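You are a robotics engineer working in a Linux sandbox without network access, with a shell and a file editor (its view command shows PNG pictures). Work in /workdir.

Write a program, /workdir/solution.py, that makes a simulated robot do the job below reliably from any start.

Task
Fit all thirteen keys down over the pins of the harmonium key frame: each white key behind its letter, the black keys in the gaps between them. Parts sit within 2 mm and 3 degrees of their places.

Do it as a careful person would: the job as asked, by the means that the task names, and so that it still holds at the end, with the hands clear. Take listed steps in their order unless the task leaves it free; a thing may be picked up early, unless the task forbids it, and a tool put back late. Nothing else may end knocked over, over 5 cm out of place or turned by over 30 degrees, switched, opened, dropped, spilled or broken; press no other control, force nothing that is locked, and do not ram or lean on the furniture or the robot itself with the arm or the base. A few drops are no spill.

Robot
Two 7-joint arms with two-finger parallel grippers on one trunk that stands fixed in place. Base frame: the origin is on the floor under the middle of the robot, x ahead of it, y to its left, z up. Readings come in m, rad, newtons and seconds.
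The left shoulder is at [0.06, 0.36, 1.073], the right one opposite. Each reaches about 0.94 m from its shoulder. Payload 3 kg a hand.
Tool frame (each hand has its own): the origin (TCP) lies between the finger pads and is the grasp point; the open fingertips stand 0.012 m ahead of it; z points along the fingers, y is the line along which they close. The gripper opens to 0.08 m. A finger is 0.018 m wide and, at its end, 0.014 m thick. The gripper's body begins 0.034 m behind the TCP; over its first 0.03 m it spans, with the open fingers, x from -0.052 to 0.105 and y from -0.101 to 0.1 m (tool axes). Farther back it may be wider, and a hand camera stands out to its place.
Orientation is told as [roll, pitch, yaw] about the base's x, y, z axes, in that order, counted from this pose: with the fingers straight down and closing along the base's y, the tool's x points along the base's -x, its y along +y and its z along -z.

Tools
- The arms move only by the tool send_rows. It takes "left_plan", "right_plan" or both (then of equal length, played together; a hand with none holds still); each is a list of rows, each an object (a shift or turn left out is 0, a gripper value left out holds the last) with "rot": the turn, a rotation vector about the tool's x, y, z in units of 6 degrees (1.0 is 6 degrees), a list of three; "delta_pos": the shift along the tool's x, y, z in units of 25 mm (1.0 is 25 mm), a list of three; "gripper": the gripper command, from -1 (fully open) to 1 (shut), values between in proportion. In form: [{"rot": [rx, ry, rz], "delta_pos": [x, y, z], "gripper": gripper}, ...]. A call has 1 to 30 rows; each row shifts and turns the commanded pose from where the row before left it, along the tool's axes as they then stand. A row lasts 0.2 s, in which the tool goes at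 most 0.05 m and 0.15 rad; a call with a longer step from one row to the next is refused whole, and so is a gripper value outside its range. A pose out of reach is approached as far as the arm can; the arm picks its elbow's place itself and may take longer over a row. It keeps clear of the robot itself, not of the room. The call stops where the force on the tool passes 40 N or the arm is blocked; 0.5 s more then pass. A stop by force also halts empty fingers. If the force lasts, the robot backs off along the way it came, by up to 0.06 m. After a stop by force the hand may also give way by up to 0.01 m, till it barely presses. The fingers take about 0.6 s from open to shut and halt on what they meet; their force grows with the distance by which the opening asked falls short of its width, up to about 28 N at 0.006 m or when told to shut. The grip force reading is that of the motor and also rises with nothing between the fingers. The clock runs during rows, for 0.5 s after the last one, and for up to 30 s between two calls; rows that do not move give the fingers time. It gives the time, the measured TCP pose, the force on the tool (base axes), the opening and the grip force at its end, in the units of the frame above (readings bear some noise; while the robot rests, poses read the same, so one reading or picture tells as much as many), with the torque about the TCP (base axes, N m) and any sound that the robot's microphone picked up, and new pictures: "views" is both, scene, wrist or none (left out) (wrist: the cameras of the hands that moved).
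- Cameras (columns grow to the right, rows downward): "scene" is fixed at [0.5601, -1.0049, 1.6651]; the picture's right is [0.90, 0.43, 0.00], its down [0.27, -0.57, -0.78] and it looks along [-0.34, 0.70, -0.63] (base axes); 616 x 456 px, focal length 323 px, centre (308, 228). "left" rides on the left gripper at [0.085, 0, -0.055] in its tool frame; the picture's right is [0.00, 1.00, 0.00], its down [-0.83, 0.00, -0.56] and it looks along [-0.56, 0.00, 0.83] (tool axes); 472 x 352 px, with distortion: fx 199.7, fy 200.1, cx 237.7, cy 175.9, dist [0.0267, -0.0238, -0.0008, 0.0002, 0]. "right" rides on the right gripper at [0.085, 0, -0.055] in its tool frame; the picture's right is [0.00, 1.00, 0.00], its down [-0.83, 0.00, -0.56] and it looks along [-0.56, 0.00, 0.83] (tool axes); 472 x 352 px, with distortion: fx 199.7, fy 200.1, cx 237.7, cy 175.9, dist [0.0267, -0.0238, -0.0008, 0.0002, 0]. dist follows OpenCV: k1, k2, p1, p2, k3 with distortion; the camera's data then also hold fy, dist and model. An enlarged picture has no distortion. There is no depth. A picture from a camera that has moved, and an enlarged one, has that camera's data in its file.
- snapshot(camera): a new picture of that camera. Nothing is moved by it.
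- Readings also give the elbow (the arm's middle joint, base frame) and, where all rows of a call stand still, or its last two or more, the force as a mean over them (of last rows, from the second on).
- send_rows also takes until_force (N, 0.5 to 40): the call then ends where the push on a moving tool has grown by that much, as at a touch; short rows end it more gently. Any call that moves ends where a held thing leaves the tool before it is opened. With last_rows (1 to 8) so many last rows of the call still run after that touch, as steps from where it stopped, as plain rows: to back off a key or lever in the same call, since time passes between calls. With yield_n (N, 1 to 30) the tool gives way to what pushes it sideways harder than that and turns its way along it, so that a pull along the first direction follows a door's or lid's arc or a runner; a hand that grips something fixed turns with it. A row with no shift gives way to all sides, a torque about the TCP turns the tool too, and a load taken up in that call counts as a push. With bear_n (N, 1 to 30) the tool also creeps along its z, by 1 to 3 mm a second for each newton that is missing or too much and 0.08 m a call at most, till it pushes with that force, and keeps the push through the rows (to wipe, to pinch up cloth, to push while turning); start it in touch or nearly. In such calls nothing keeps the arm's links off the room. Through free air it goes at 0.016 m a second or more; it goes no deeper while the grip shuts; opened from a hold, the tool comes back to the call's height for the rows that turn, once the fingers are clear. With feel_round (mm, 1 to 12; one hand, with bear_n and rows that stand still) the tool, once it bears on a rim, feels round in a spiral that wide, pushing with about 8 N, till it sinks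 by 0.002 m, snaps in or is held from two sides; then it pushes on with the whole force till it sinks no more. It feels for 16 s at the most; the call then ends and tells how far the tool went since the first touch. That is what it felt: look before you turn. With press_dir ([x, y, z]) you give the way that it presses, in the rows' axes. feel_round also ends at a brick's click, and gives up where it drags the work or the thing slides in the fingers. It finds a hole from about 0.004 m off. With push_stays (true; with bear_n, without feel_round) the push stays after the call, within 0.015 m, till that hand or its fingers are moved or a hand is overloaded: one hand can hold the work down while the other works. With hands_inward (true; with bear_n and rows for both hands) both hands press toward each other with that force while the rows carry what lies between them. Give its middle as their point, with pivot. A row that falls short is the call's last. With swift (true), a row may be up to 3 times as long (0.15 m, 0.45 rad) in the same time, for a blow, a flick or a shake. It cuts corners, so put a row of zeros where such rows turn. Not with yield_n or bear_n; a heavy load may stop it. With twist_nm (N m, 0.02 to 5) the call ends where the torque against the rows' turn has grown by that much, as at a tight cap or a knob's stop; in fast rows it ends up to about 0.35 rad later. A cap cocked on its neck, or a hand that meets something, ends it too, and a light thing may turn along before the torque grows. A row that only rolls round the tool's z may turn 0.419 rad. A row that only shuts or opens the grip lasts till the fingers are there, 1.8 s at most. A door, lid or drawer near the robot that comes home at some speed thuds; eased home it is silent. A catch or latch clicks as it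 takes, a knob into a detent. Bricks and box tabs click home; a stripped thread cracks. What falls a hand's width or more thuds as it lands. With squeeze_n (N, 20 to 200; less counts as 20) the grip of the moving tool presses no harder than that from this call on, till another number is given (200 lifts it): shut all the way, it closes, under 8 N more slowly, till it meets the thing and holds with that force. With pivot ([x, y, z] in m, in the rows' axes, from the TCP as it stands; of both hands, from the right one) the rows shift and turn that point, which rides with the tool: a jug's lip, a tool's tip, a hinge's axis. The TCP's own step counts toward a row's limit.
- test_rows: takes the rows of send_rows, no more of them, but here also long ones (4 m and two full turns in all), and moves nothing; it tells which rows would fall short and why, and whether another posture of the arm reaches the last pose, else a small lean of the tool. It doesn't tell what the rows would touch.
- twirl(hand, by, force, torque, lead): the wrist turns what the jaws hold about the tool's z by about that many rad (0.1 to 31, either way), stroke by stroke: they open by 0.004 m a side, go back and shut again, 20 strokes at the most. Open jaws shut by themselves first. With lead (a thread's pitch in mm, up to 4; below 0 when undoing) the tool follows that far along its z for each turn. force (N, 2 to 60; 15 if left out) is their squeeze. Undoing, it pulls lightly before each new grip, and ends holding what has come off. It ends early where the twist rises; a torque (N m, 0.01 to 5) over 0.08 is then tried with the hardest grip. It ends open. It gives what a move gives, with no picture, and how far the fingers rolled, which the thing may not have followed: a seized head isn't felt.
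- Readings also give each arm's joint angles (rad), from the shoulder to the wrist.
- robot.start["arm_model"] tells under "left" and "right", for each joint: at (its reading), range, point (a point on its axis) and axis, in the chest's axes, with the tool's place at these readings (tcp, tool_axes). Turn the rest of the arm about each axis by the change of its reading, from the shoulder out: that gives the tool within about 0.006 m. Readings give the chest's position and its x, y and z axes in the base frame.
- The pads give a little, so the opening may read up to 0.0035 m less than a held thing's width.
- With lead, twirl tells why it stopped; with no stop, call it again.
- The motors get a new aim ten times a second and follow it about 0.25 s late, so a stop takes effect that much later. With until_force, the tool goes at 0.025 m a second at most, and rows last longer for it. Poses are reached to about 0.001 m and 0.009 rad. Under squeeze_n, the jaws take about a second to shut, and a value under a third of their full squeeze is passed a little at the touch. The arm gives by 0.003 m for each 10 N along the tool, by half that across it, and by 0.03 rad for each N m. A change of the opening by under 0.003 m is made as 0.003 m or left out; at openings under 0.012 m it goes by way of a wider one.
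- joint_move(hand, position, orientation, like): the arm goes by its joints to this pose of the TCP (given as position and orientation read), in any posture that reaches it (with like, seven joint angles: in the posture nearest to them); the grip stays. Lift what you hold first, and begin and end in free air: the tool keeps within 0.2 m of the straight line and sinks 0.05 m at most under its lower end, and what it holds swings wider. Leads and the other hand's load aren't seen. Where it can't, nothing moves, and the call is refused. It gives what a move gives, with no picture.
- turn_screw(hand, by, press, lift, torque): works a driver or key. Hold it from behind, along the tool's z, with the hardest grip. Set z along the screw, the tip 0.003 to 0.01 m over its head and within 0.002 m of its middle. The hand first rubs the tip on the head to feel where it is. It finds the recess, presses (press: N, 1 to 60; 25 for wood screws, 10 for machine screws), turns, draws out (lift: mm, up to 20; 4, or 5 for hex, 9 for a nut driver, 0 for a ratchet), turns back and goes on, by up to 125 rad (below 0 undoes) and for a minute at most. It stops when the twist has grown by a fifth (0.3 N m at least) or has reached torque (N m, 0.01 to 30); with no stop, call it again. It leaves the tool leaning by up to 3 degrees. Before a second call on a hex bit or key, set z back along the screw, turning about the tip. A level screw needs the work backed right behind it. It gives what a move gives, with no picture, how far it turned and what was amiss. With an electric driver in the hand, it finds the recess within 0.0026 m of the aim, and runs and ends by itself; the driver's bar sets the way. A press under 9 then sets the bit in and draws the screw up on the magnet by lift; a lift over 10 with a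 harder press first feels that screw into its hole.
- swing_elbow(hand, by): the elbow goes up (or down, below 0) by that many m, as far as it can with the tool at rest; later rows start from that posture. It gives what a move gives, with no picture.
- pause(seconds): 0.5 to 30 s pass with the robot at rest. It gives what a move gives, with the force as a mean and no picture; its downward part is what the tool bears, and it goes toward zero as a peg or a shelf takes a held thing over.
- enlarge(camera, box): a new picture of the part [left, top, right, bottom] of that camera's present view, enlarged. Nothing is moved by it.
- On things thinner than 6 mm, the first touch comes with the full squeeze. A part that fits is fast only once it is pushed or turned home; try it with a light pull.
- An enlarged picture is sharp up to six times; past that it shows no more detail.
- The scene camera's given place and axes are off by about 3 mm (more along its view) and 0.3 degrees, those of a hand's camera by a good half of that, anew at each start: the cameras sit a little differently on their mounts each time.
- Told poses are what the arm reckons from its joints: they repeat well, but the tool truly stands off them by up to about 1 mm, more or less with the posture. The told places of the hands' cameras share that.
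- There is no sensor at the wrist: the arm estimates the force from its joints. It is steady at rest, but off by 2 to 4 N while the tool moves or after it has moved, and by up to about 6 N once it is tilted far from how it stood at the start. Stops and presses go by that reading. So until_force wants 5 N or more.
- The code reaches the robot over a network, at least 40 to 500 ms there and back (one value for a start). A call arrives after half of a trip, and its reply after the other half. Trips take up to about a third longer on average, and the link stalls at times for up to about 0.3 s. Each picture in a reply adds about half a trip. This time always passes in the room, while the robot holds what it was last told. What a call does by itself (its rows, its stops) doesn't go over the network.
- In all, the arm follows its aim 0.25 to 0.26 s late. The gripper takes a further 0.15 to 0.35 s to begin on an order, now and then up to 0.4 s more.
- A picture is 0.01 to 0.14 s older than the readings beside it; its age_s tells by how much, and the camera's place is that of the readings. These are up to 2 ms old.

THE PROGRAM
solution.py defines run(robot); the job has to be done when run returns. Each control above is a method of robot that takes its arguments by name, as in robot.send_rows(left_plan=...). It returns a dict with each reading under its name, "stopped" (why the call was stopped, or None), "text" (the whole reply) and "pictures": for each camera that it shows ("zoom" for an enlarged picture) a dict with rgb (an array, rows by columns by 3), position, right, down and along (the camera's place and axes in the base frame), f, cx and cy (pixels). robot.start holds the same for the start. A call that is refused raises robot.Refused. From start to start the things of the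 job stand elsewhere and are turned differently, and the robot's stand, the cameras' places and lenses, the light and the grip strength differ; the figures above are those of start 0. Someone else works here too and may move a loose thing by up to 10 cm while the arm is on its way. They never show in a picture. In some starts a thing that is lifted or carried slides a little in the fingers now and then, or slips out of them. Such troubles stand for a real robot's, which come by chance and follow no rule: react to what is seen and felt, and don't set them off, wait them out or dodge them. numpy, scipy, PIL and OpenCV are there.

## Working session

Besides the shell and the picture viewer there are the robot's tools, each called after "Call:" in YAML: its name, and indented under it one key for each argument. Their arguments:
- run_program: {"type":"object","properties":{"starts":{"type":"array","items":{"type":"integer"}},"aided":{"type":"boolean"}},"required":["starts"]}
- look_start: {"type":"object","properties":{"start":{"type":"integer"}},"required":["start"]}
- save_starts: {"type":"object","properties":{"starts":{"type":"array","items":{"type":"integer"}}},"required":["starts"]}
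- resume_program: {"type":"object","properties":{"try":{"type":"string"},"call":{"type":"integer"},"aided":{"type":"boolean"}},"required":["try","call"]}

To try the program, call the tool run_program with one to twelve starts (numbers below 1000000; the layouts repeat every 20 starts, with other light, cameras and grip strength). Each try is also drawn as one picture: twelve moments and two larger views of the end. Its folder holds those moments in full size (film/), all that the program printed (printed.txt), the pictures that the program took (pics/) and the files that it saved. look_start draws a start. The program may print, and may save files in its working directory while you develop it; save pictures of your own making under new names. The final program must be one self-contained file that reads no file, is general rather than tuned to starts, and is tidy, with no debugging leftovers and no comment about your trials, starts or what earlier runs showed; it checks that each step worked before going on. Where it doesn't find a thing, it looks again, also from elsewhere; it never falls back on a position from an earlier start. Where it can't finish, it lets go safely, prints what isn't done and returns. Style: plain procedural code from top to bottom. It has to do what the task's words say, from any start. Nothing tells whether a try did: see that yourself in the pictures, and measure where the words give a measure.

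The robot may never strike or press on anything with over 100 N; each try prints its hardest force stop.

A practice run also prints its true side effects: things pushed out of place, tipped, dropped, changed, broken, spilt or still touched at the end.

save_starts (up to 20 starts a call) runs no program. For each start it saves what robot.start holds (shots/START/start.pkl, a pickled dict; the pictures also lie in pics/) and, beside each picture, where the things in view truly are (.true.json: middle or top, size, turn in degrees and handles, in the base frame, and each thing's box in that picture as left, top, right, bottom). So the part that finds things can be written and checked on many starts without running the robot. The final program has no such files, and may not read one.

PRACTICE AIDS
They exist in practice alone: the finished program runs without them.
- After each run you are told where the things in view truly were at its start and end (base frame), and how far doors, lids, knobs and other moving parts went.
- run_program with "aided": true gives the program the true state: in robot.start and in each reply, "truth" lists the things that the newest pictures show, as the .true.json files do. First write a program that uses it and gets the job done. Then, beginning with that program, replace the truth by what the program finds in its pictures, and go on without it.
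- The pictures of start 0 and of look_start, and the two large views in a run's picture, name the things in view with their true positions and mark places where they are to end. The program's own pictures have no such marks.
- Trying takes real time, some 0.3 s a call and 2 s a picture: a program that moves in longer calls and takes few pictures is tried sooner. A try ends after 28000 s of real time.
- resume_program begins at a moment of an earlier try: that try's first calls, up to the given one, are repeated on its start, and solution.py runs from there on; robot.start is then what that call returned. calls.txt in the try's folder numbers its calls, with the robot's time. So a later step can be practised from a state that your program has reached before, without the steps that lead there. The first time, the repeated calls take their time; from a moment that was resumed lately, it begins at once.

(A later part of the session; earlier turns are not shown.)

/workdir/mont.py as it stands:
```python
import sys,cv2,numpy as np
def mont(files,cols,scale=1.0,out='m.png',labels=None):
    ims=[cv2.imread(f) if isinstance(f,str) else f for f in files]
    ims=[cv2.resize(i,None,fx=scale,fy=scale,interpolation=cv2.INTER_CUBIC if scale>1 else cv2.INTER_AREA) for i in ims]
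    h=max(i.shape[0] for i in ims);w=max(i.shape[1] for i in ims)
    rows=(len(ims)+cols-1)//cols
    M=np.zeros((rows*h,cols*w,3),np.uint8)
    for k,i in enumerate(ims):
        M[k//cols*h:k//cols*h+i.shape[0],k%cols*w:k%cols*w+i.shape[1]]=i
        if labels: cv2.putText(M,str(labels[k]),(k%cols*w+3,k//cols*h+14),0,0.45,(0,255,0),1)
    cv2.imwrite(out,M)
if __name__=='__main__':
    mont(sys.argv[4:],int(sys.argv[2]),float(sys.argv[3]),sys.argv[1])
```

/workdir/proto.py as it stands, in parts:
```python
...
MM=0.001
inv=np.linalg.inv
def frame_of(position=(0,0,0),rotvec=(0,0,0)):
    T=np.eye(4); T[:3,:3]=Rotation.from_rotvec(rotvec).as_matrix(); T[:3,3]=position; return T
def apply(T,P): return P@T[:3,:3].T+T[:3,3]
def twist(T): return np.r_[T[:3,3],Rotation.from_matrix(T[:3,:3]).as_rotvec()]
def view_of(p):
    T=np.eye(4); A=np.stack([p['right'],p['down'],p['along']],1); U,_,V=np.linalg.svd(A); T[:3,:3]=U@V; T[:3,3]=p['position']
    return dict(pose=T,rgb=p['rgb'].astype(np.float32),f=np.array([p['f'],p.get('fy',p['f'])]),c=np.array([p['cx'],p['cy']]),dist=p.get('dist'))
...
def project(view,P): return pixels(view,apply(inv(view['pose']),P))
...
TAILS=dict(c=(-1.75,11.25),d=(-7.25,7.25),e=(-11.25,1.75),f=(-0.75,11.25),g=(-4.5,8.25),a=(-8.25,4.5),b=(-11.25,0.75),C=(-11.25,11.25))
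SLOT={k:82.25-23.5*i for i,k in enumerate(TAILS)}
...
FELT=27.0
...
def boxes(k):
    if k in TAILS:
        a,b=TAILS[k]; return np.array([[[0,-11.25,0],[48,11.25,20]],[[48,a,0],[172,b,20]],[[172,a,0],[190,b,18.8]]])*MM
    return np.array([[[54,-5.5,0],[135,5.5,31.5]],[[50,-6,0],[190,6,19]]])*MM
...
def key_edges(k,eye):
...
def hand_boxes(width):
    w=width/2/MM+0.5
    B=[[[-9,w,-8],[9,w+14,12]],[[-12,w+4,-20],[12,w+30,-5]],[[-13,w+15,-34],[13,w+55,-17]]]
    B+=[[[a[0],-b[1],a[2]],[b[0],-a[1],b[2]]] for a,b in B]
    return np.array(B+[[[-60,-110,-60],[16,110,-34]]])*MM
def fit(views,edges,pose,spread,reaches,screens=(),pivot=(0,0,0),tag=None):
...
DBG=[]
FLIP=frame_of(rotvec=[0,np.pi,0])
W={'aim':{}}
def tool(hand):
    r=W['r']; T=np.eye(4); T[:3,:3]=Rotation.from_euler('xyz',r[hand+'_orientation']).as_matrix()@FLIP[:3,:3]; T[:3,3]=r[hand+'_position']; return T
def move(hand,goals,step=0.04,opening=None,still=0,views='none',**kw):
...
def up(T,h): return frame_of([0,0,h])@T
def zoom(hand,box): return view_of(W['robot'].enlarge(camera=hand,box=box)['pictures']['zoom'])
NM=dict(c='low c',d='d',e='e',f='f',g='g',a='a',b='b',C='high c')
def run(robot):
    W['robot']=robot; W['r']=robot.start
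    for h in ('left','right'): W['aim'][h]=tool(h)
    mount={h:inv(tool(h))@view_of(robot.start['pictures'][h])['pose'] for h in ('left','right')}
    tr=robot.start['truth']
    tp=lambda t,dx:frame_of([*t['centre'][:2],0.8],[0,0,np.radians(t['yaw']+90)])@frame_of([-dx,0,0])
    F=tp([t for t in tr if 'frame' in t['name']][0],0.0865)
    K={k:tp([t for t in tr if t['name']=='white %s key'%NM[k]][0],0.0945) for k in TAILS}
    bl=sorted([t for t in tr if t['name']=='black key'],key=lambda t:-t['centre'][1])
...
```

View /workdir/start0/pics/000_scene.png

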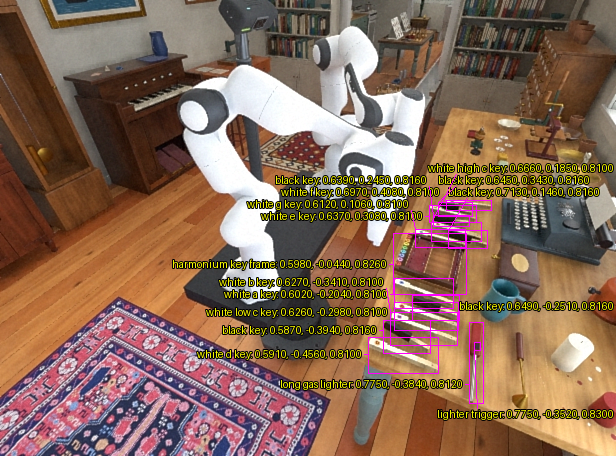

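```bash
cd /workdir && grep -n "TRUTH\|STOP" runs/008_start*/log.txt | cut -c1-260 | sed 's/the force on the tool changed.*got//' | head -60; ls runs/008_start20/pics | tail -14
```

```text
runs/008_start1/log.txt:1:      TRUTH 0.0 black key [0.649, -0.201, 0.816] -91.0 0
runs/008_start1/log.txt:2:      TRUTH 0.0 black key [0.62, 0.404, 0.816] -91.0 0
runs/008_start1/log.txt:3:      TRUTH 0.0 black key [0.646, -0.37, 0.816] -89.0 0
runs/008_start1/log.txt:4:      TRUTH 0.0 black key [0.644, 0.302, 0.816] -89.0 0
runs/008_start13/log.txt:1:      TRUTH 0.0 black key [0.636, -0.264, 0.816] -87.0 0
runs/008_start13/log.txt:2:      TRUTH 0.0 black key [0.742, 0.358, 0.816] -90.0 0
runs/008_start13/log.txt:3:      TRUTH 0.0 black key [0.587, -0.407, 0.816] -89.0 0
runs/008_start13/log.txt:4:      TRUTH 0.0 black key [0.632, 0.239, 0.816] -89.0 0
runs/008_start15/log.txt:1:      TRUTH 0.0 black key [0.667, -0.149, 0.816] -91.0 0
runs/008_start15/log.txt:2:      TRUTH 0.0 black key [0.652, 0.44, 0.816] -94.0 0
runs/008_start15/log.txt:3:      TRUTH 0.0 black key [0.62, -0.318, 0.816] -95.0 0
runs/008_start15/log.txt:4:      TRUTH 0.0 black key [0.636, 0.351, 0.816] -88.0 0
runs/008_start17/log.txt:1:      TRUTH 0.0 black key [0.649, -0.251, 0.816] -91.0 0
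runs/008_start17/log.txt:2:      TRUTH 0.0 black key [0.626, 0.359, 0.816] -89.0 0
runs/008_start17/log.txt:3:      TRUTH 0.0 black key [0.608, -0.409, 0.816] -95.0 0
runs/008_start17/log.txt:4:      TRUTH 0.0 black key [0.647, 0.247, 0.816] -90.0 0
runs/008_start17/log.txt:28:      TRUTH 76.5 white f key [0.618, -0.038, 0.865] -88.0 4
runs/008_start17/log.txt:94:      TRUTH 250.3 black key [0.646, -0.098, 0.863] -87.0 5
runs/008_start17/log.txt:95:   STOP stopped in row 6 (right hand):  [ 0.58  0.71 -8.76  0.38 -6.27  1.17] [0.3, -1.1, -2.0]
runs/008_start20/log.txt:1:      TRUTH 0.0 black key [0.649, -0.251, 0.816] -91.0 0
runs/008_start20/log.txt:2:      TRUTH 0.0 black key [0.645, 0.344, 0.816] -90.0 0
runs/008_start20/log.txt:3:      TRUTH 0.0 black key [0.587, -0.394, 0.816] -102.0 0
runs/008_start20/log.txt:4:      TRUTH 0.0 black key [0.639, 0.245, 0.816] -75.0 0
runs/008_start20/log.txt:93:   STOP stopped in row 4 (right hand):  [ -0.42   0.98 -18.88   0.23  -0.13  -4.35] [-0.4, 1.4, 0.5]
runs/008_start20/log.txt:96:      TRUTH 282.1 black key [0.634, -0.107, 0.858] -89.0 61
runs/008_start26/log.txt:1:      TRUTH 0.0 black key [0.646, -0.246, 0.816] -86.0 0
runs/008_start26/log.txt:2:      TRUTH 0.0 black key [0.675, 0.331, 0.816] -80.0 0
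runs/008_start26/log.txt:3:      TRUTH 0.0 black key [0.672, -0.418, 0.816] -96.0 0
runs/008_start26/log.txt:4:      TRUTH 0.0 black key [0.634, 0.235, 0.816] -88.0 0
runs/008_start26/log.txt:16:   STOP stopped in row 9 (right hand):  [ 0.56  0.24 -3.71  2.45 -1.88  2.17] [-0.1, 0.9, 2.5]
runs/008_start26/log.txt:52:   STOP stopped in row 8 (right hand):  [ 0.05  0.32 -1.59  2.62  0.57 -1.35] [-1.0, 0.0, 1.1]
runs/008_start33/log.txt:1:      TRUTH 0.0 black key [0.637, -0.264, 0.816] -87.0 0
runs/008_start33/log.txt:2:      TRUTH 0.0 black key [0.742, 0.358, 0.816] -90.0 0
runs/008_start33/log.txt:3:      TRUTH 0.0 black key [0.587, -0.406, 0.816] -89.0 0
runs/008_start33/log.txt:4:      TRUTH 0.0 black key [0.632, 0.24, 0.816] -89.0 0
runs/008_start6/log.txt:1:      TRUTH 0.0 black key [0.646, -0.246, 0.816] -86.0 0
runs/008_start6/log.txt:2:      TRUTH 0.0 black key [0.675, 0.331, 0.816] -80.0 0
runs/008_start6/log.txt:3:      TRUTH 0.0 black key [0.672, -0.418, 0.816] -96.0 0
runs/008_start6/log.txt:4:      TRUTH 0.0 black key [0.634, 0.235, 0.816] -88.0 0
159_right.json
159_right.png
164_right.json
164_right.png
165_right.json
165_right.png
166_right.json
166_right.png
168_right.json
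168_right.png
170_right.json
170_right.png
172_zoom.json
172_zoom.png
```

```bash
cd /workdir && sed -n 1,25p runs/008_start20/log.txt | cut -c1-200; grep -n "def watch" -A14 solution.py; cat shots/0/pics/000_left.true.json | head -50
```

```text
      TRUTH 0.0 black key [0.649, -0.251, 0.816] -91.0 0
      TRUTH 0.0 black key [0.645, 0.344, 0.816] -90.0 0
      TRUTH 0.0 black key [0.587, -0.394, 0.816] -102.0 0
      TRUTH 0.0 black key [0.639, 0.245, 0.816] -75.0 0
c right table [ 1.53  1.64 -0.75 -0.05  1.29  6.2 ] 1.0
  width 0.0125 25.7
  it 0 dH [-0.16  2.6  -1.69  7.14 -2.99 -7.45] 1.0 dF [ 2.31  1.71 -0.61  0.    0.    6.55] 1.0 front [-2.    0.42 32.84] rear [-1.96 -0.88 33.17] roll 10.6 F [-0.8, 0.7, 1.1]
  it 1 dH [-0.04  0.08  0.06  4.79  0.54  0.44] 1.0 dF [-0.09  0.05 -0.37  0.    0.    0.58] 1.0 front [-0.2   0.1  28.99] rear [-0.2   0.08 28.63] roll 5.3 F [-0.8, 0.6, 0.4]
  it 2 dH [0.02 0.08 0.04 4.72 0.51 0.29] 0.99 dF [-0.03  0.01  0.07  0.    0.    0.22] 1.0 front [ 0.29 -0.18  7.52] rear [ 0.29 -0.3   7.86] roll 3.6 F [-1.2, 1.6, -0.2]
  width end 0.0125
  seated front [-0.23  0.32  0.17] rear [-0.21 -0.19 -0.2 ] roll 3.2 1.0
d right table [ 1.73  1.66 -1.25 -0.01  1.62 -0.17] 1.0
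  width 0.0141 26.3
  it 0 dH [-0.08  2.65 -1.64  6.36 -2.64 -8.62] 0.99 dF [-0.02  0.09 -0.04  0.    0.    0.1 ] 0.99 front [-0.22  3.07 31.93] rear [-0.23  1.95 32.51] roll 4.6 F [-1.2, 0.6, 0.5]
  it 1 dH [-0.11  0.04  0.17  1.85  0.95  0.4 ] 0.97 dF [-0.15 -0.09 -0.1   0.    0.    0.26] 1.0 front [-0.1  -0.11 28.89] rear [-0.1   0.19 29.11] roll 5.6 F [-0.7, 0.9, 0.4]
  it 2 dH [ 0.15  0.15 -0.22  5.42 -1.52 -0.96] 0.98 dF [ 0.37 -0.08 -0.05  0.    0.   -0.67] 1.0 front [0.31 0.07 8.84] rear [0.31 0.05 8.33] roll 6.1 F [-0.4, -0.9, 1.1]
  width end 0.0141
  seated front [-0.49 -0.52  0.64] rear [-0.5   0.08  0.26] roll -1.4 0.96
e left table [ 3.75  0.63 -1.64 -0.06 -0.63 -5.91] 1.0
  width 0.0125 26.2
  it 0 dH [-1.36  0.48 -1.35 -8.96 33.54 -2.3 ] 0.99 dF [ 1.04 -1.49  0.06  0.    0.   -0.09] 1.0 front [-2.39  2.07 30.71] rear [-2.5   1.26 25.69] roll -6.6 F [-0.2, 0.4, -0.5]
  it 1 dH [-0.16 -0.09  0.23 -5.63  1.13 -0.2 ] 0.98 dF [0.06 0.22 0.12 0.   0.   0.36] 0.99 front [-0.28 -0.7  29.37] rear [-0.27 -0.57 28.93] roll -8.1 F [-1.2, 1.4, -1.3]
  it 2 dH [ 0.22  0.01 -0.23 -0.35 -0.96 -0.41] 1.0 dF [-0.09  0.2  -0.35  0.    0.   -0.34] 1.0 front [-0.31  0.13  7.64] rear [-0.32 -0.06  8.21] roll -4.1 F [1.3, -0.4, 0.6]
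  width end 0.0122
  seated front [-0.19 -0.22 -0.38] rear [-0.18 -0.09  0.3 ] roll -1.2 0.98
105:def watch(r):
106-    for t in r.get('truth') or []:
107-        if 'handles' in t and 'size' not in t: continue
108-        n=t['name']; c=np.array(t['centre'])
109-        L=SEEN.setdefault(n,[])
110-        if not any(np.abs(c-a).max()<0.004 for a in L):
111-            if L and (c[2]<0.825 or 'frame' in n or t.get('tilt',0)>3): print('      TRUTH',r.get('time'),n,t['centre'],t.get('yaw'),t.get('tilt'))
112-            L.append(c)
113-FLIP=frame_of(rotvec=[0,np.pi,0])
114-W={'aim':{}}
115-def tool(hand):
116-    r=W['r']; T=np.eye(4); T[:3,:3]=Rotation.from_euler('xyz',r[hand+'_orientation']).as_matrix()@FLIP[:3,:3]; T[:3,3]=r[hand+'_position']; return T
117-def move(hand,goals,step=0.04,opening=None,still=0,views='none',**kw):
118-    T=W['aim'][hand]; rows=[]
119-    for G in goals:
{"time_s": 0.0, "things": [{"name": "harmonium key frame", "centre": [0.598, -0.044, 0.826], "size": [0.218, 0.214, 0.053], "yaw": -92.0, "tilt": 0, "foot_top_z": [0.8, 0.853], "box": [122, 149, 248, 242]}, {"name": "white low c key", "centre": [0.626, -0.298, 0.81], "size": [0.022, 0.19, 0.02], "yaw": -90.0, "tilt": 0, "foot_top_z": [0.8, 0.82], "box": [48, 168, 103, 239]}, {"name": "black key", "centre": [0.713, 0.146, 0.816], "size": [0.012, 0.14, 0.032], "yaw": -92.0, "tilt": 0, "foot_top_z": [0.8, 0.832], "box": [271, 210, 286, 254]}, {"name": "white d key", "centre": [0.591, -0.456, 0.81], "size": [0.022, 0.19, 0.02], "yaw": -90.0, "tilt": 0, "foot_top_z": [0.8, 0.82], "box": [-25, 152, 32, 228]}, {"name": "black key", "centre": [0.649, -0.251, 0.816], "size": [0.012, 0.14, 0.032], "yaw": -91.0, "tilt": 0, "foot_top_z": [0.8, 0.832], "box": [83, 187, 120, 239]}, {"name": "white e key",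 "centre": [0.637, 0.308, 0.81], "size": [0.022, 0.19, 0.02], "yaw": -89.0, "tilt": 0, "foot_top_z": [0.8, 0.82], "box": [336, 173, 378, 234]}, {"name": "white f key", "centre": [0.697, 0.408, 0.81], "size": [0.022, 0.19, 0.02], "yaw": -77.0, "tilt": 0, "foot_top_z": [0.8, 0.82], "box": [379, 196, 404, 256]}, {"name": "black key", "centre": [0.645, 0.343, 0.816], "size": [0.012, 0.14, 0.032], "yaw": -90.0, "tilt": 0, "foot_top_z": [0.8, 0.832], "box": [354, 186, 390, 238]}, {"name": "white g key", "centre": [0.612, 0.106, 0.81], "size": [0.022, 0.19, 0.02], "yaw": -90.0, "tilt": 0, "foot_top_z": [0.8, 0.82], "box": [259, 162, 274, 235]}, {"name": "black key", "centre": [0.587, -0.394, 0.816], "size": [0.012, 0.14, 0.032], "yaw": -102.0, "tilt": 0, "foot_top_z": [0.8, 0.832], "box": [1, 162, 44, 220]}, {"name": "white a key", "centre": [0.602, -0.204, 0.81], "size": [0.022, 0.19, 0.02], "yaw": -94.0, "tilt": 0, "foot_top_z": [0.8, 0.82], "box": [95, 157, 133, 232]}, {"name": "black key", "centre": [0.639, 0.245, 0.816], "size": [0.012, 0.14, 0.032], "yaw": -75.0, "tilt": 0, "foot_top_z": [0.8, 0.832], "box": [320, 184, 332, 234]}, {"name": "white b key", "centre": [0.627, -0.341, 0.81], "size": [0.022, 0.19, 0.02], "yaw": -90.0, "tilt": 0, "foot_top_z": [0.8, 0.82], "box": [27, 168, 83, 239]}, {"name": "white high c key", "centre": [0.666, 0.185, 0.81], "size": [0.022, 0.19, 0.02], "yaw": -92.0, "tilt": 0, "foot_top_z": [0.8, 0.82], "box": [285, 184, 312, 249]}, {"name": "lighter trigger", "centre": [0.775, -0.352, 0.83], "handles": [[0.775, -0.352, 0.833]], "moves": "slides", "axis": [0.0, 0.0, -1.0], "now": -0.0, "shut_open": [0.0, 0.003], "box": [74, 253, 85, 258]}, {"name": "long gas lighter", "centre": [0.775, -0.384, 0.812], "size": [0.253, 0.03, 0.024], "yaw": -90.0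, "tilt": 0, "foot_top_z": [0.8, 0.824], "handles": [[0.775, -0.3, 0.812]], "box": [23, 242, 119, 256]}]}
```

```bash
cd /workdir && python3 mont.py v/a.png 3 1.3 runs/008_start20/pics/{159,164,165,166,168,170}_right.png; cat runs/008_start20/calls.txt | tail -16 | cut -c1-200
```

```text
123 258.2 s send_rows
124 260.3 s send_rows
125 261.7 s send_rows
126 262.8 s send_rows
127 266.0 s send_rows
128 267.3 s send_rows
129 269.1 s send_rows
130 271.3 s send_rows
131 274.7 s send_rows
132 276.6 s send_rows
133 278.4 s send_rows
134 280.7 s send_rows
135 282.1 s send_rows
136 283.2 s send_rows
137 284.8 s send_rows
138 285.2 s enlarge
```

View /workdir/v/a.png

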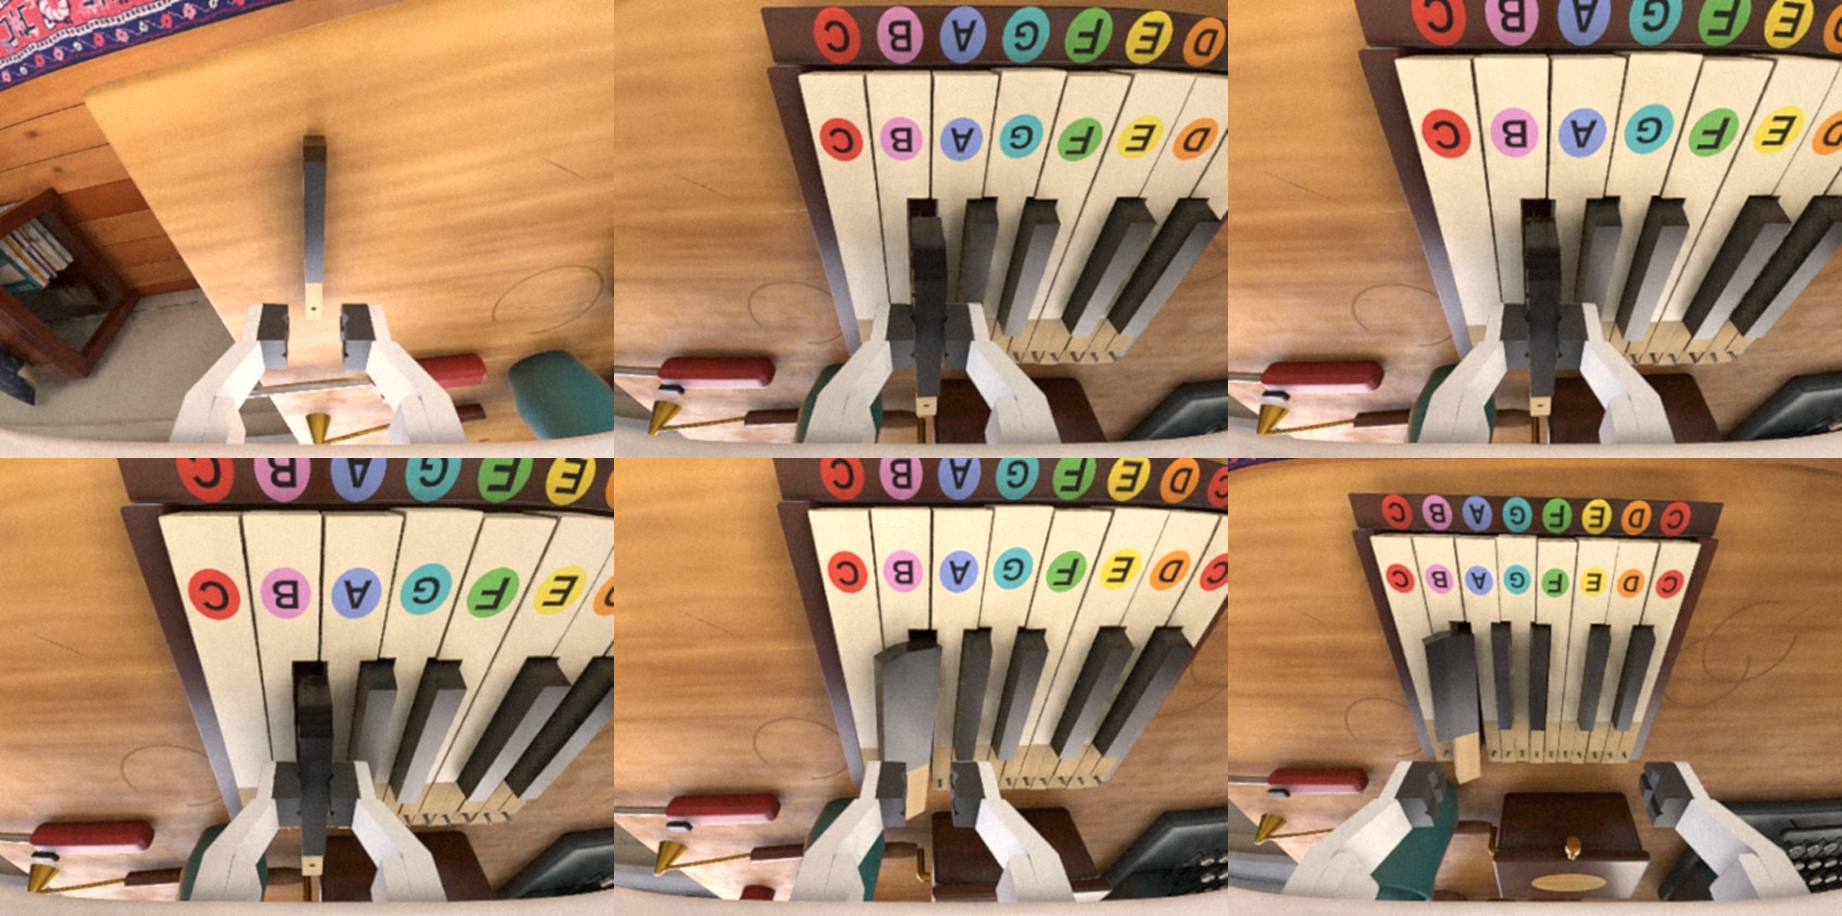

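```bash
cd /workdir && sed -n 10,18p runs/008_start26/log.txt | cut -c1-190; sed -n 47,54p runs/008_start26/log.txt | cut -c1-190; sed -n 26,33p runs/008_start17/log.txt | cut -c1-190; sed -n 91,99p runs/008_start17/log.txt | cut -c1-190; sed -n 96,104p solution.py; sed -n 126,131p solution.py; cp solution.py proto_log.py
```

```text
  width end 0.0123
  seated front [-0.12 -0.32  0.04] rear [-0.11 -0.64  0.39] roll 1.2 0.99
d right table [ 0.13 -2.14  0.65 -0.02 -0.5   6.92] 0.9897435897435898
  width 0.0139 34.0
  it 0 dH [-0.32 -1.83  2.35 -0.58 -5.69  5.88] 0.96 dF [-0.21  0.08  0.09  0.    0.    0.21] 1.0 front [-0.76 -1.43 34.85] rear [-0.77 -0.32 35.73] roll 3.6 F [0.5, -0.2, 0.4]
  it 1 dH [ 0.18  0.07 -0.16  3.05 -7.21 -0.26] 0.97 dF [ 0.1  -0.1  -0.15  0.    0.   -0.12] 1.0 front [-0.53  0.18 28.39] rear [-0.54 -0.03 30.28] roll 6.3 F [0.2, 0.6, 0.7]
   STOP stopped in row 9 (right hand): the force on the tool changed by as much as was asked; the commanded pose now lies on the row's line, as far along as the tool got [ 0.56  0.24 -3.71  
  it 2 dH [ 0.06  0.08 -0.1   4.32 -1.59 -0.31] 0.97 dF [-0.08  0.09  0.06  0.    0.   -0.12] 0.98 front [-0.45  0.29 11.12] rear [-0.46  0.03 11.78] roll 2.0 F [-0.1, 0.9, 2.5]
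  width end 0.0139
  seated front [-0.42  2.33  0.24] rear [-0.42  1.98  0.49] roll -0.9 0.99
b right table [-0.41 -1.75  1.34 -0.02  0.04  2.59] 0.9641025641025641
  width 0.0114 34.1
  it 0 dH [  0.22  -2.05   1.31 -17.05  -5.61   4.4 ] 0.95 dF [ 0.02  2.89 -0.02  0.    0.   -3.66] 1.0 front [ 0.51 -4.7  34.09] rear [ 0.56 -2.71 34.87] roll -17.7 F [0.0, -0.7, -0.4]
  it 1 dH [-0.13 -0.12  0.19 -9.56  4.22 -0.91] 0.96 dF [ 0.1   0.23 -0.    0.    0.   -0.15] 1.0 front [-0.6  -0.7  28.88] rear [-0.59 -0.28 27.59] roll -10.0 F [-1.4, 1.0, 0.8]
   STOP stopped in row 8 (right hand): the force on the tool changed by as much as was asked; the commanded pose now lies on the row's line, as far along as the tool got [ 0.05  0.32 -1.59  
  it 2 dH [ 0.07  0.12 -0.05 -4.78  0.5  -3.59] 0.97 dF [ 0.04  0.12 -0.03  0.    0.   -0.11] 0.99 front [0.16 0.12 9.13] rear [ 0.15 -0.04  9.12] roll -5.5 F [-1.0, 0.0, 1.1]
  width end 0.0114
f left table [-1.22 -1.19 -1.06 -0.04  0.51  1.37] 1.0
  width 0.0113 28.8
      TRUTH 76.5 white f key [0.618, -0.038, 0.865] -88.0 4
  it 0 dH [ 0.28 -0.73  0.89 -6.61 54.92 -3.3 ] 0.87 dF [-0.05 -0.08 -0.28  0.    0.    0.8 ] 0.99 front [-0.15 -0.3  31.95] rear [-0.33 -0.85 24.09] roll -4.9 F [0.5, 1.4, -0.5]
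  it 1 dH [ 0.02 -0.03  0.01 -2.58  0.72 -0.13] 0.87 dF [-0.28 -0.09 -0.08  0.    0.    0.22] 0.99 front [-0.21  0.53 28.49] rear [-0.19 -0.04 28.33] roll -2.3 F [-0.8, -0.3, 0.4]
  it 2 dH [-0.11  0.06  0.1   5.32 14.42 -1.35] 0.97 dF [-0.23  0.05  0.11  0.    0.    0.01] 1.0 front [-0.51 -0.09  7.71] rear [-0.5  -0.87  5.43] roll 2.9 F [-0.5, 0.9, 0.7]
  width end 0.0113
  seated front [-0.74 -0.33 -0.53] rear [-0.73 -0.64 -0.4 ] roll -1.2 0.98
  width 0.0106 29.2
  it 0 dH [-0.71 -0.06 -4.41 18.66 -7.07 -5.11] 0.89 dF [ 0.5   0.18 -0.42  0.    0.   -0.63] 0.97 front [-1.44 -0.56 30.52] rear [-1.45 -1.55 31.51] roll 20.3 F [1.4, -0.6, -1.1]
  it 1 dH [ 0.33 -0.08 -0.66 -0.01 -3.18  0.54] 0.91 dF [-0.31 -0.01  0.49  0.    0.    0.36] 0.99 front [ 1.06  0.13 28.81] rear [ 1.06 -0.09 29.56] roll -0.5 F [0.4, 0.0, -1.9]
      TRUTH 250.3 black key [0.646, -0.098, 0.863] -87.0 5
   STOP stopped in row 6 (right hand): the force on the tool changed by as much as was asked; the commanded pose now lies on the row's line, as far along as the tool got [ 0.58  0.71 -8.76  
  it 2 dH [-0.09 -0.95  0.66  8.8  13.41 12.01] 0.66 dF [ 0.16 -0.16 -0.37  0.    0.   -0.02] 0.99 front [-0.41  1.07 17.29] rear [-0.42  2.15 16.55] roll 8.8 F [0.3, -1.1, -2.0]
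  width end 0.0101
  seated front [-2.3   1.81  6.09] rear [-2.37  1.63  2.42] roll 73.9 0.77
        x=x+dx
    r=res(x)
    if tag: DBG.append((tag,[(v['rgb'].astype(np.uint8),project(v,apply(at(x),P)),u,n,m) for v,P,u,n,m in obs]))
    return at(x),float((np.abs(r)<1).sum()/total)
DBG=[]
LOG=open('log.txt','w')
def print(*a):
    LOG.write(' '.join(map(str,a))+'\n'); LOG.flush()
SEEN={}
    for i in range(0,len(rows),30):
        r=W['robot'].send_rows(**{hand+'_plan':rows[i:i+30]},views=views if i+30>=len(rows) else 'none',**kw); W['r']=r; watch(r)
        if r['stopped']: break
    e=twist(inv(T)@tool(hand))
    if r['stopped']: print('   STOP',r['stopped'],e*1000,r[hand+'_ft_force'])
    W['aim'][hand]=tool(hand) if r['stopped'] or np.abs(e[:3]).max()>0.003 else T@frame_of(e[:3]*0.3,e[3:]*0.3)
```

```bash
cd /workdir && grep -v "it 1\|width" runs/008_start26/log.txt | sed -n 5,48p | cut -c1-175; ls runs/008_start26; sed -n 10,26p runs/008_start26/calls.txt | tr '\n' ';'; ls runs/008_start26/pics | head -30 | grep png | tr '\n' ' '
```

```text
c right table [-0.15 -2.36  0.91  0.05 -0.33  4.34] 1.0
  it 0 dH [  0.67  -1.73   0.96   2.21 -12.13   5.79] 0.95 dF [ 1.   -1.81  1.21  0.    0.    6.37] 0.99 front [ 0.54  0.16 32.74] rear [ 0.54 -0.1  34.07] roll 6.2 F [0.3, 0.
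  it 2 dH [ 0.02 -0.02 -0.06 -3.73  1.12 -1.75] 0.95 dF [-0.08 -0.11  0.12  0.    0.   -0.34] 0.98 front [0.24 0.14 7.67] rear [ 0.25 -0.42  7.23] roll -5.6 F [-0.4, 0.5, 0.0]
  seated front [-0.12 -0.32  0.04] rear [-0.11 -0.64  0.39] roll 1.2 0.99
d right table [ 0.13 -2.14  0.65 -0.02 -0.5   6.92] 0.9897435897435898
  it 0 dH [-0.32 -1.83  2.35 -0.58 -5.69  5.88] 0.96 dF [-0.21  0.08  0.09  0.    0.    0.21] 1.0 front [-0.76 -1.43 34.85] rear [-0.77 -0.32 35.73] roll 3.6 F [0.5, -0.2, 0.4
   STOP stopped in row 9 (right hand): the force on the tool changed by as much as was asked; the commanded pose now lies on the row's line, as far along as the tool got [ 0.5
  it 2 dH [ 0.06  0.08 -0.1   4.32 -1.59 -0.31] 0.97 dF [-0.08  0.09  0.06  0.    0.   -0.12] 0.98 front [-0.45  0.29 11.12] rear [-0.46  0.03 11.78] roll 2.0 F [-0.1, 0.9, 2.
  seated front [-0.83 -0.54 -0.35] rear [-0.83 -0.49  0.34] roll -1.3 0.98
e left table [-3.04 -0.86  0.69  0.03  0.54 -5.01] 1.0
  it 0 dH [ 0.21 -1.27  0.14 -4.55  0.09  4.07] 0.92 dF [-3.41  0.48 -0.58  0.    0.   -3.71] 0.97 front [ 3.6  -2.08 34.37] rear [ 3.64 -0.88 33.82] roll -9.4 F [0.9, -1.0, 0
  it 2 dH [-0.01 -0.05 -0.05 -1.54 -0.48 -0.04] 0.98 dF [-0.01 -0.08  0.09  0.    0.   -0.1 ] 0.96 front [ 0.59 -0.12  7.63] rear [ 0.59 -0.21  8.23] roll -6.6 F [1.0, -0.8, 2
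  seated front [ 0.18 -0.66 -0.04] rear [0.2  0.04 0.  ] roll 0.8 0.99
f left table [-2.59 -0.74  0.5  -0.03  0.71 -8.94] 1.0
  it 0 dH [  1.01  -0.93  -0.93   4.51 -32.54   1.35] 0.87 dF [0.08 0.22 0.09 0.   0.   1.  ] 0.99 front [ 0.42 -0.47 33.58] rear [ 0.37 -1.34 38.45] roll -2.2 F [0.4, 1.1, 1.
  it 2 dH [-0.19  0.21  0.34  4.36 16.69 -3.82] 0.95 dF [ 0.03 -0.04 -0.18  0.    0.    0.29] 0.97 front [-0.34  0.24  8.11] rear [-0.36 -0.05  5.34] roll 0.9 F [-0.4, 1.4, 2.
  seated front [ 0.43  0.04 -1.75] rear [ 0.44 -0.55 -0.49] roll -2.5 0.95
g left table [-2.6  -0.82  0.59 -0.03  1.05 -3.46] 1.0
  it 0 dH [-0.08 -1.07  0.35 -2.06 -0.72  2.33] 0.97 dF [-0.05  0.07  0.14  0.    0.   -0.06] 0.99 front [-0.17 -1.15 33.43] rear [-0.18 -0.35 33.91] roll 1.0 F [-0.3, 0.3, -0
  it 2 dH [ 0.17 -0.11 -0.2  -4.44 -1.41  0.15] 1.0 dF [-0.18 -0.13  0.06  0.    0.   -0.1 ] 0.97 front [0.13 0.18 7.64] rear [ 0.13 -0.34  8.11] roll -5.2 F [0.0, 2.7, 1.3]
  seated front [ 0.33  0.06 -0.76] rear [ 0.33 -0.34 -0.25] roll 1.7 0.98
a right table [ 0.09 -2.42  1.1  -0.01  0.03  8.1 ] 1.0
  it 0 dH [-0.31 -2.01  0.48 -9.98 -4.    5.87] 0.95 dF [ 3.07 -0.67  0.18  0.    0.    4.07] 1.0 front [-3.77 -1.12 32.93] rear [-3.78 -1.43 33.79] roll -12.8 F [-0.2, 1.3, 0
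  it 2 dH [ 0.27 -0.08 -0.24 -3.44 -0.57  0.03] 0.97 dF [-0.02  0.07 -0.01  0.    0.   -0.25] 0.99 front [ 0.07 -0.11  6.58] rear [ 0.06 -0.52  7.41] roll -5.9 F [0.0, 1.0, 0.
  seated front [-0.42  2.33  0.24] rear [-0.42  1.98  0.49] roll -0.9 0.99
b right table [-0.41 -1.75  1.34 -0.02  0.04  2.59] 0.9641025641025641
  it 0 dH [  0.22  -2.05   1.31 -17.05  -5.61   4.4 ] 0.95 dF [ 0.02  2.89 -0.02  0.    0.   -3.66] 1.0 front [ 0.51 -4.7  34.09] rear [ 0.56 -2.71 34.87] roll -17.7 F [0.0, -
   STOP stopped in row 8 (right hand): the force on the tool changed by as much as was asked; the commanded pose now lies on the row's line, as far along as the tool got [ 0.0
  it 2 dH [ 0.07  0.12 -0.05 -4.78  0.5  -3.59] 0.97 dF [ 0.04  0.12 -0.03  0.    0.   -0.11] 0.99 front [0.16 0.12 9.13] rear [ 0.15 -0.04  9.12] roll -5.5 F [-1.0, 0.0, 1.1]
  seated front [ 0.15 -0.19 -0.26] rear [ 0.15 -0.2   0.28] roll -3.5 0.99
C left table [-2.55 -1.07  0.91  0.    1.3  -7.55] 1.0
  it 0 dH [ 0.85 -1.15 -0.14 -2.18 -4.66  2.46] 0.9 dF [-2.99  0.14 -0.03  0.    0.   -4.09] 1.0 front [ 4.47 -0.86 32.77] rear [ 4.46 -0.17 33.78] roll -2.6 F [0.2, 1.4, 2.4]
  it 2 dH [-0.07  0.18 -0.04  5.36 -0.17 -1.92] 0.94 dF [ 0.07 -0.3  -0.06  0.    0.    0.33] 1.0 front [-0.04  0.47  8.53] rear [-0.04  0.2   8.3 ] roll 4.2 F [0.0, 1.1, 0.8]
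  seated front [ 0.31  0.24 -1.46] rear [ 0.31 -0.44 -0.88] roll 2.5 0.95
c# left table [-2.37 -0.38  0.68  0.27  0.03 -6.46] 1.0
  it 0 dH [ 0.12  0.15 -0.91 34.07 -8.5  -2.07] 0.92 dF [-0.08  0.36 -0.19  0.    0.   -0.08] 1.0 front [-0.35 -0.74 33.54] rear [-0.35 -1.03 34.33] roll 26.8 F [-0.6, -0.1, 0
  it 2 dH [-3.2   0.71  2.33  4.77  6.66 -3.25] 0.78 dF [-0.18 -0.29  0.1   0.    0.   -0.95] 0.96 front [-3.13  0.48  9.45] rear [-3.13  0.1   9.16] roll 1.8 F [-1.1, 1.0, 1.
  seated front [-2.48  1.83  5.43] rear [-2.54  2.07  1.93] roll 61.5 0.74
d# left table [-1.94 -1.31  0.76 -0.2  -0.36  1.08] 1.0
  it 0 dH [ -0.17  -0.12  -1.35  30.41 -11.66   0.55] 0.94 dF [-0.04 -0.03  0.    0.    0.    0.99] 0.97 front [ 0.33 -0.82 32.1 ] rear [ 0.32 -0.26 33.62] roll 30.4 F [-0.8, 
  it 2 dH [ 1.72  0.49 -0.2  14.26  3.12 -1.52] 0.8 dF [ 0.33  0.09 -0.04  0.    0.   -0.06] 0.98 front [1.88 0.71 6.95] rear [1.88 0.51 6.72] roll 16.6 F [-0.7, -0.4, 0.6]
  seated front [-2.58  1.23  3.92] rear [-2.6   1.47  1.7 ] roll 58.0 0.75
f# left table [-1.61 -1.46  0.76 -0.31 -0.46  3.94] 1.0
  it 0 dH [  0.17  -0.3   -0.92  19.67 -13.38  -1.09] 0.92 dF [-0.08 -0.13  0.12  0.    0.    0.33] 0.97 front [ 0.69 -0.63 32.28] rear [ 0.68 -0.41 33.94] roll 22.4 F [0.2, 0
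calls.txt
film
film.png
log.txt
pics
printed.txt
solution.py
10 22.4 s send_rows;11 23.9 s send_rows;12 25.0 s send_rows;13 29.0 s send_rows;14 30.4 s send_rows;15 32.2 s send_rows;16 34.4 s send_rows;17 38.6 s send_rows;18 40.4 s send_rows;19 43.2 s send_rows;20 45.4 s send_rows;21 46.8 s send_rows;22 48.0 s send_rows;23 52.2 s send_rows;24 55.0 s send_rows;25 56.4 s send_rows;26 58.2 s send_rows;000_left.png 000_right.png 000_scene.png 003_right.png 009_right.png 010_right.png 012_right.png 014_right.png 017_right.png 023_right.png 024_right.png 026_right.png 028_right.png 033_left.png 038_left.png 
```

```bash
cd /workdir && df -h . | tail -1; cat > tap.py <<'EOF'


# ---- development recorder ----
import pickle as _pickle, builtins as _builtins, time as _time, traceback as _traceback
_LOG = open('log.txt', 'w')
_TRACE = []
def print(*a):
    _LOG.write(' '.join(map(str, a)) + '\n'); _LOG.flush()
    _TRACE.append(dict(note=' '.join(map(str, a))))
def _keep(name, kw, r):
    d = {k: v for k, v in r.items() if k != 'pictures'}
    d['pictures'] = {c: {**p, 'rgb': cv2.imencode('.png', np.ascontiguousarray(p['rgb']))[1]} for c, p in (r.get('pictures') or {}).items()}
    _TRACE.append(dict(call=name, kw=kw, reply=d))
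class _Tap:
    def __init__(self, robot):
        self._r = robot; self.Refused = robot.Refused; self.start = robot.start; _keep('start', {}, robot.start)
    def __getattr__(self, name):
        def f(**kw):
            r = getattr(self._r, name)(**kw); _keep(name, kw, r); return r
        return f
_run = run
def run(robot):
    try:
        _run(_Tap(robot))
    except Exception:
        print(_traceback.format_exc()); _builtins.print(_traceback.format_exc()[-600:])
    finally:
        _pickle.dump(_TRACE, open('trace.pkl', 'wb'))
EOF
python3 - <<'EOF'
src=open('/workdir/proto.py').read()
head=src[:src.index("def run(robot):")]
head=head.replace("    if tag: DBG.append","    if 0: DBG.append")
body='''
def zoom_at(hand,v,P,pad=12):
    uv=project(dict(v,dist=None),P); lo,hi=uv.min(0)-pad,uv.max(0)+pad; c=(lo+hi)/2; s=max((hi-lo)[0]/472,(hi-lo)[1]/352,1/6)
    s=min(s,1); half=np.array([236,176])*s; c=np.clip(c,half,np.array([472,352])-half)
    return zoom(hand,[int(round(a)) for a in np.r_[c-half,c+half]])
def run(robot):
    W['robot']=robot; W['r']=robot.start
    for h in ('left','right'): W['aim'][h]=tool(h)
    mount={h:inv(tool(h))@view_of(robot.start['pictures'][h])['pose'] for h in ('left','right')}
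    park={'left':frame_of([0.45,0.45,1.06])@FLIP,'right':frame_of([0.45,-0.45,1.06])@FLIP}
    move('right',[park['right']]); move('left',[park['left']])
    tr=list(robot.start['truth'])
    for h,s in (('left',1),('right',-1)):
        for y in (0.48,0.32,0.16,0.0):
            print('survey',h,y)
            r=move(h,[frame_of([0.60,s*y,1.05])@FLIP],still=2,views='wrist'); 
            for t in r['truth']:
                if not any(t['name']==a['name'] and np.linalg.norm(np.subtract(t['centre'],a['centre']))<0.01 for a in tr): tr.append(t)
            zoom(h,[130,10,342,230])
            if y==0.32:
                print('pads',h); zoom(h,[120,215,200,295]); zoom(h,[275,215,355,295]); zoom(h,[130,190,345,330])
        move(h,[park[h]])
    tp=lambda t,dx:frame_of([*t['centre'][:2],0.8],[0,0,np.radians(t['yaw']+90)])@frame_of([-dx,0,0])
    F=tp([t for t in tr if 'key frame' in t['name']][0],0.0865)
    if F[0,0]<0: return
    K={k:tp([t for t in tr if t['name']=='white %s key'%NM[k]][0],0.0945) for k in TAILS}
    bl=sorted([t for t in tr if t['name']=='black key'],key=lambda t:-t['centre'][1])
    for k,t in zip(['c#','d#','f#','g#','a#'],bl): K[k]=tp(t,0.120)
    last=None
    for k in 'c d e f g a b C c# d# f# g# a#'.split():
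        white=k in TAILS; top=20 if white else 31.5; wid=(TAILS[k][1]-TAILS[k][0] if white else 11.5)*MM
        G=frame_of(np.array([62 if white else 78,np.mean(TAILS[k]) if white else 0,top-7+12])*MM)@FLIP
        seat=lambda F:F@frame_of([0,SLOT[k]*MM,FELT*MM])
        far=lambda h:max(np.hypot(*(T[:2,3]-[0.06,0.36 if h=='left' else -0.36])) for T in (K[k]@G,seat(F)@G))
        hand=min(park,key=far)
        if far(hand)>0.785 or K[k][0,0]<0: print(k,'skipped'); continue
        if last and last!=hand: move(last,[park[last]])
        last=hand
        edges=lambda eye:key_edges(k,eye)
        print('approach',k,hand)
        r=move(hand,[up(K[k]@G,0.09),up(K[k]@frame_of([0.02,0,0])@G,0.06)],opening=wid+0.008,still=2,views='wrist')
        v=view_of(r['pictures'][hand])
        T,q=fit([v],edges,K[k],[.01,.01,.003,.003,.003,.05],(6,4,3,2,2),[(tool(hand),hand_boxes(r[hand+'_width']))],pivot=(.09,0,.02))
        print(k,hand,'table',twist(inv(K[k])@T)*1000,q)
        if q<0.8: print(k,'NOT THERE'); move(hand,[up(W['aim'][hand],0.1)],still=2,views='wrist'); continue
        dz=T[2,3]-0.8
        T[2,3]=0.8; T=frame_of(T[:3,3],[0,0,twist(T)[5]])
        move(hand,[up(T@G,0.022)])
        r=move(hand,[T@G],step=0.005,until_force=7)
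        r=move(hand,[W['aim'][hand]],opening=0.0,still=4,squeeze_n=200)
        print('  width',r[hand+'_width'],r[hand+'_grip_force'])
        H0=inv(mount[hand])@inv(G); H=H0
        print('lift',k)
        r=move(hand,[up(T@G,0.075)],still=2,views='wrist')
        lost=r['stopped']
        if not lost:
            print('carry',k)
            r=move(hand,[up(seat(F)@G,0.05),up(seat(F)@frame_of([0 if white else -0.015,0,0])@G,0.035)],still=2,views='wrist'); lost=r['stopped']
        if lost or r[hand+'_width']<0.005:
            print(k,'LOST'); robot.pause(seconds=1); move(hand,[up(W['aim'][hand],0.1)],opening=0.08,still=2,views='wrist'); continue
        for it,h in enumerate((0.029,0.017,0.0095,None)):
            v=view_of(r['pictures'][hand]); cam=v['pose']; scr=[(tool(hand),hand_boxes(r[hand+'_width']))]
            if white or it==0:
                T,q=fit([v],edges,cam@H,[.005,.003,.003,.004,.05,.02] if white else [.002,.003,.002,.004,.05,.02],(8,6,4,3,2,2) if it==0 else (3,2,2),scr,pivot=(.06,0,.02))
            else: T=cam@H
            dH=twist(inv(H)@inv(cam)@T)*1000; H=inv(cam)@T
            if it in (0,2):
                zoom_at(hand,v,apply(T,np.array([[0 if white else 50,-11,0],[48 if white else 70,11,top]])*MM)); zoom_at(hand,v,apply(T,np.array([[120,-11,top],[190,11,19]])*MM))
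            F2,q2=fit([v],dot_edges,F,[.005,.005,.004,.004,.002,.02],(6,4,3,2,2),scr+[(T,boxes(k))],pivot=(-.011,0,.031))
            F2=F2@frame_of([-.011,0,.031]); F2=frame_of(F2[:3,3],[0,0,twist(F2)[5]])@frame_of([.011,0,-.031])
            dF=twist(inv(F)@F2)*1000; F=F2
            E=inv(seat(F))@T; hv=np.mean(TAILS[k])*MM if white else 0
            fr=np.array([.026 if white else .068,0,0]); rr=np.array([.176,hv,0])
            print('  it',it,'dH',dH,round(q,2),'dF',dF,round(q2,2),'front',(apply(E,fr)-fr)*1000,'rear',(apply(E,rr)-rr)*1000)
            if h is None: break
            goal=up(seat(F),h)@inv(H)@inv(mount[hand])
            r=move(hand,[goal],step=0.003,still=1,views='wrist',**({'until_force':7} if it else {}))
        print('release',k)
        r=move(hand,[W['aim'][hand]],opening=wid+0.005,still=4)
        r=move(hand,[up(W['aim'][hand],0.04)],still=2,views='wrist')
        move(hand,[up(W['aim'][hand],0.03)])
    print('final')
    for dy in (0.04,-0.04):
        move(hand,[frame_of([F[0,3]+0.12,F[1,3]+dy,0.95])@FLIP],opening=0.08,still=2,views='wrist')
        zoom(hand,[100,10,372,230])
'''
open('/workdir/collect.py','w').write(head+body)
EOF
cat collect.py tap.py > solution.py; python3 -c "import ast;ast.parse(open('/workdir/solution.py').read())"
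```

```text
/dev/vda        252G  1.8G   80G   3% /
```

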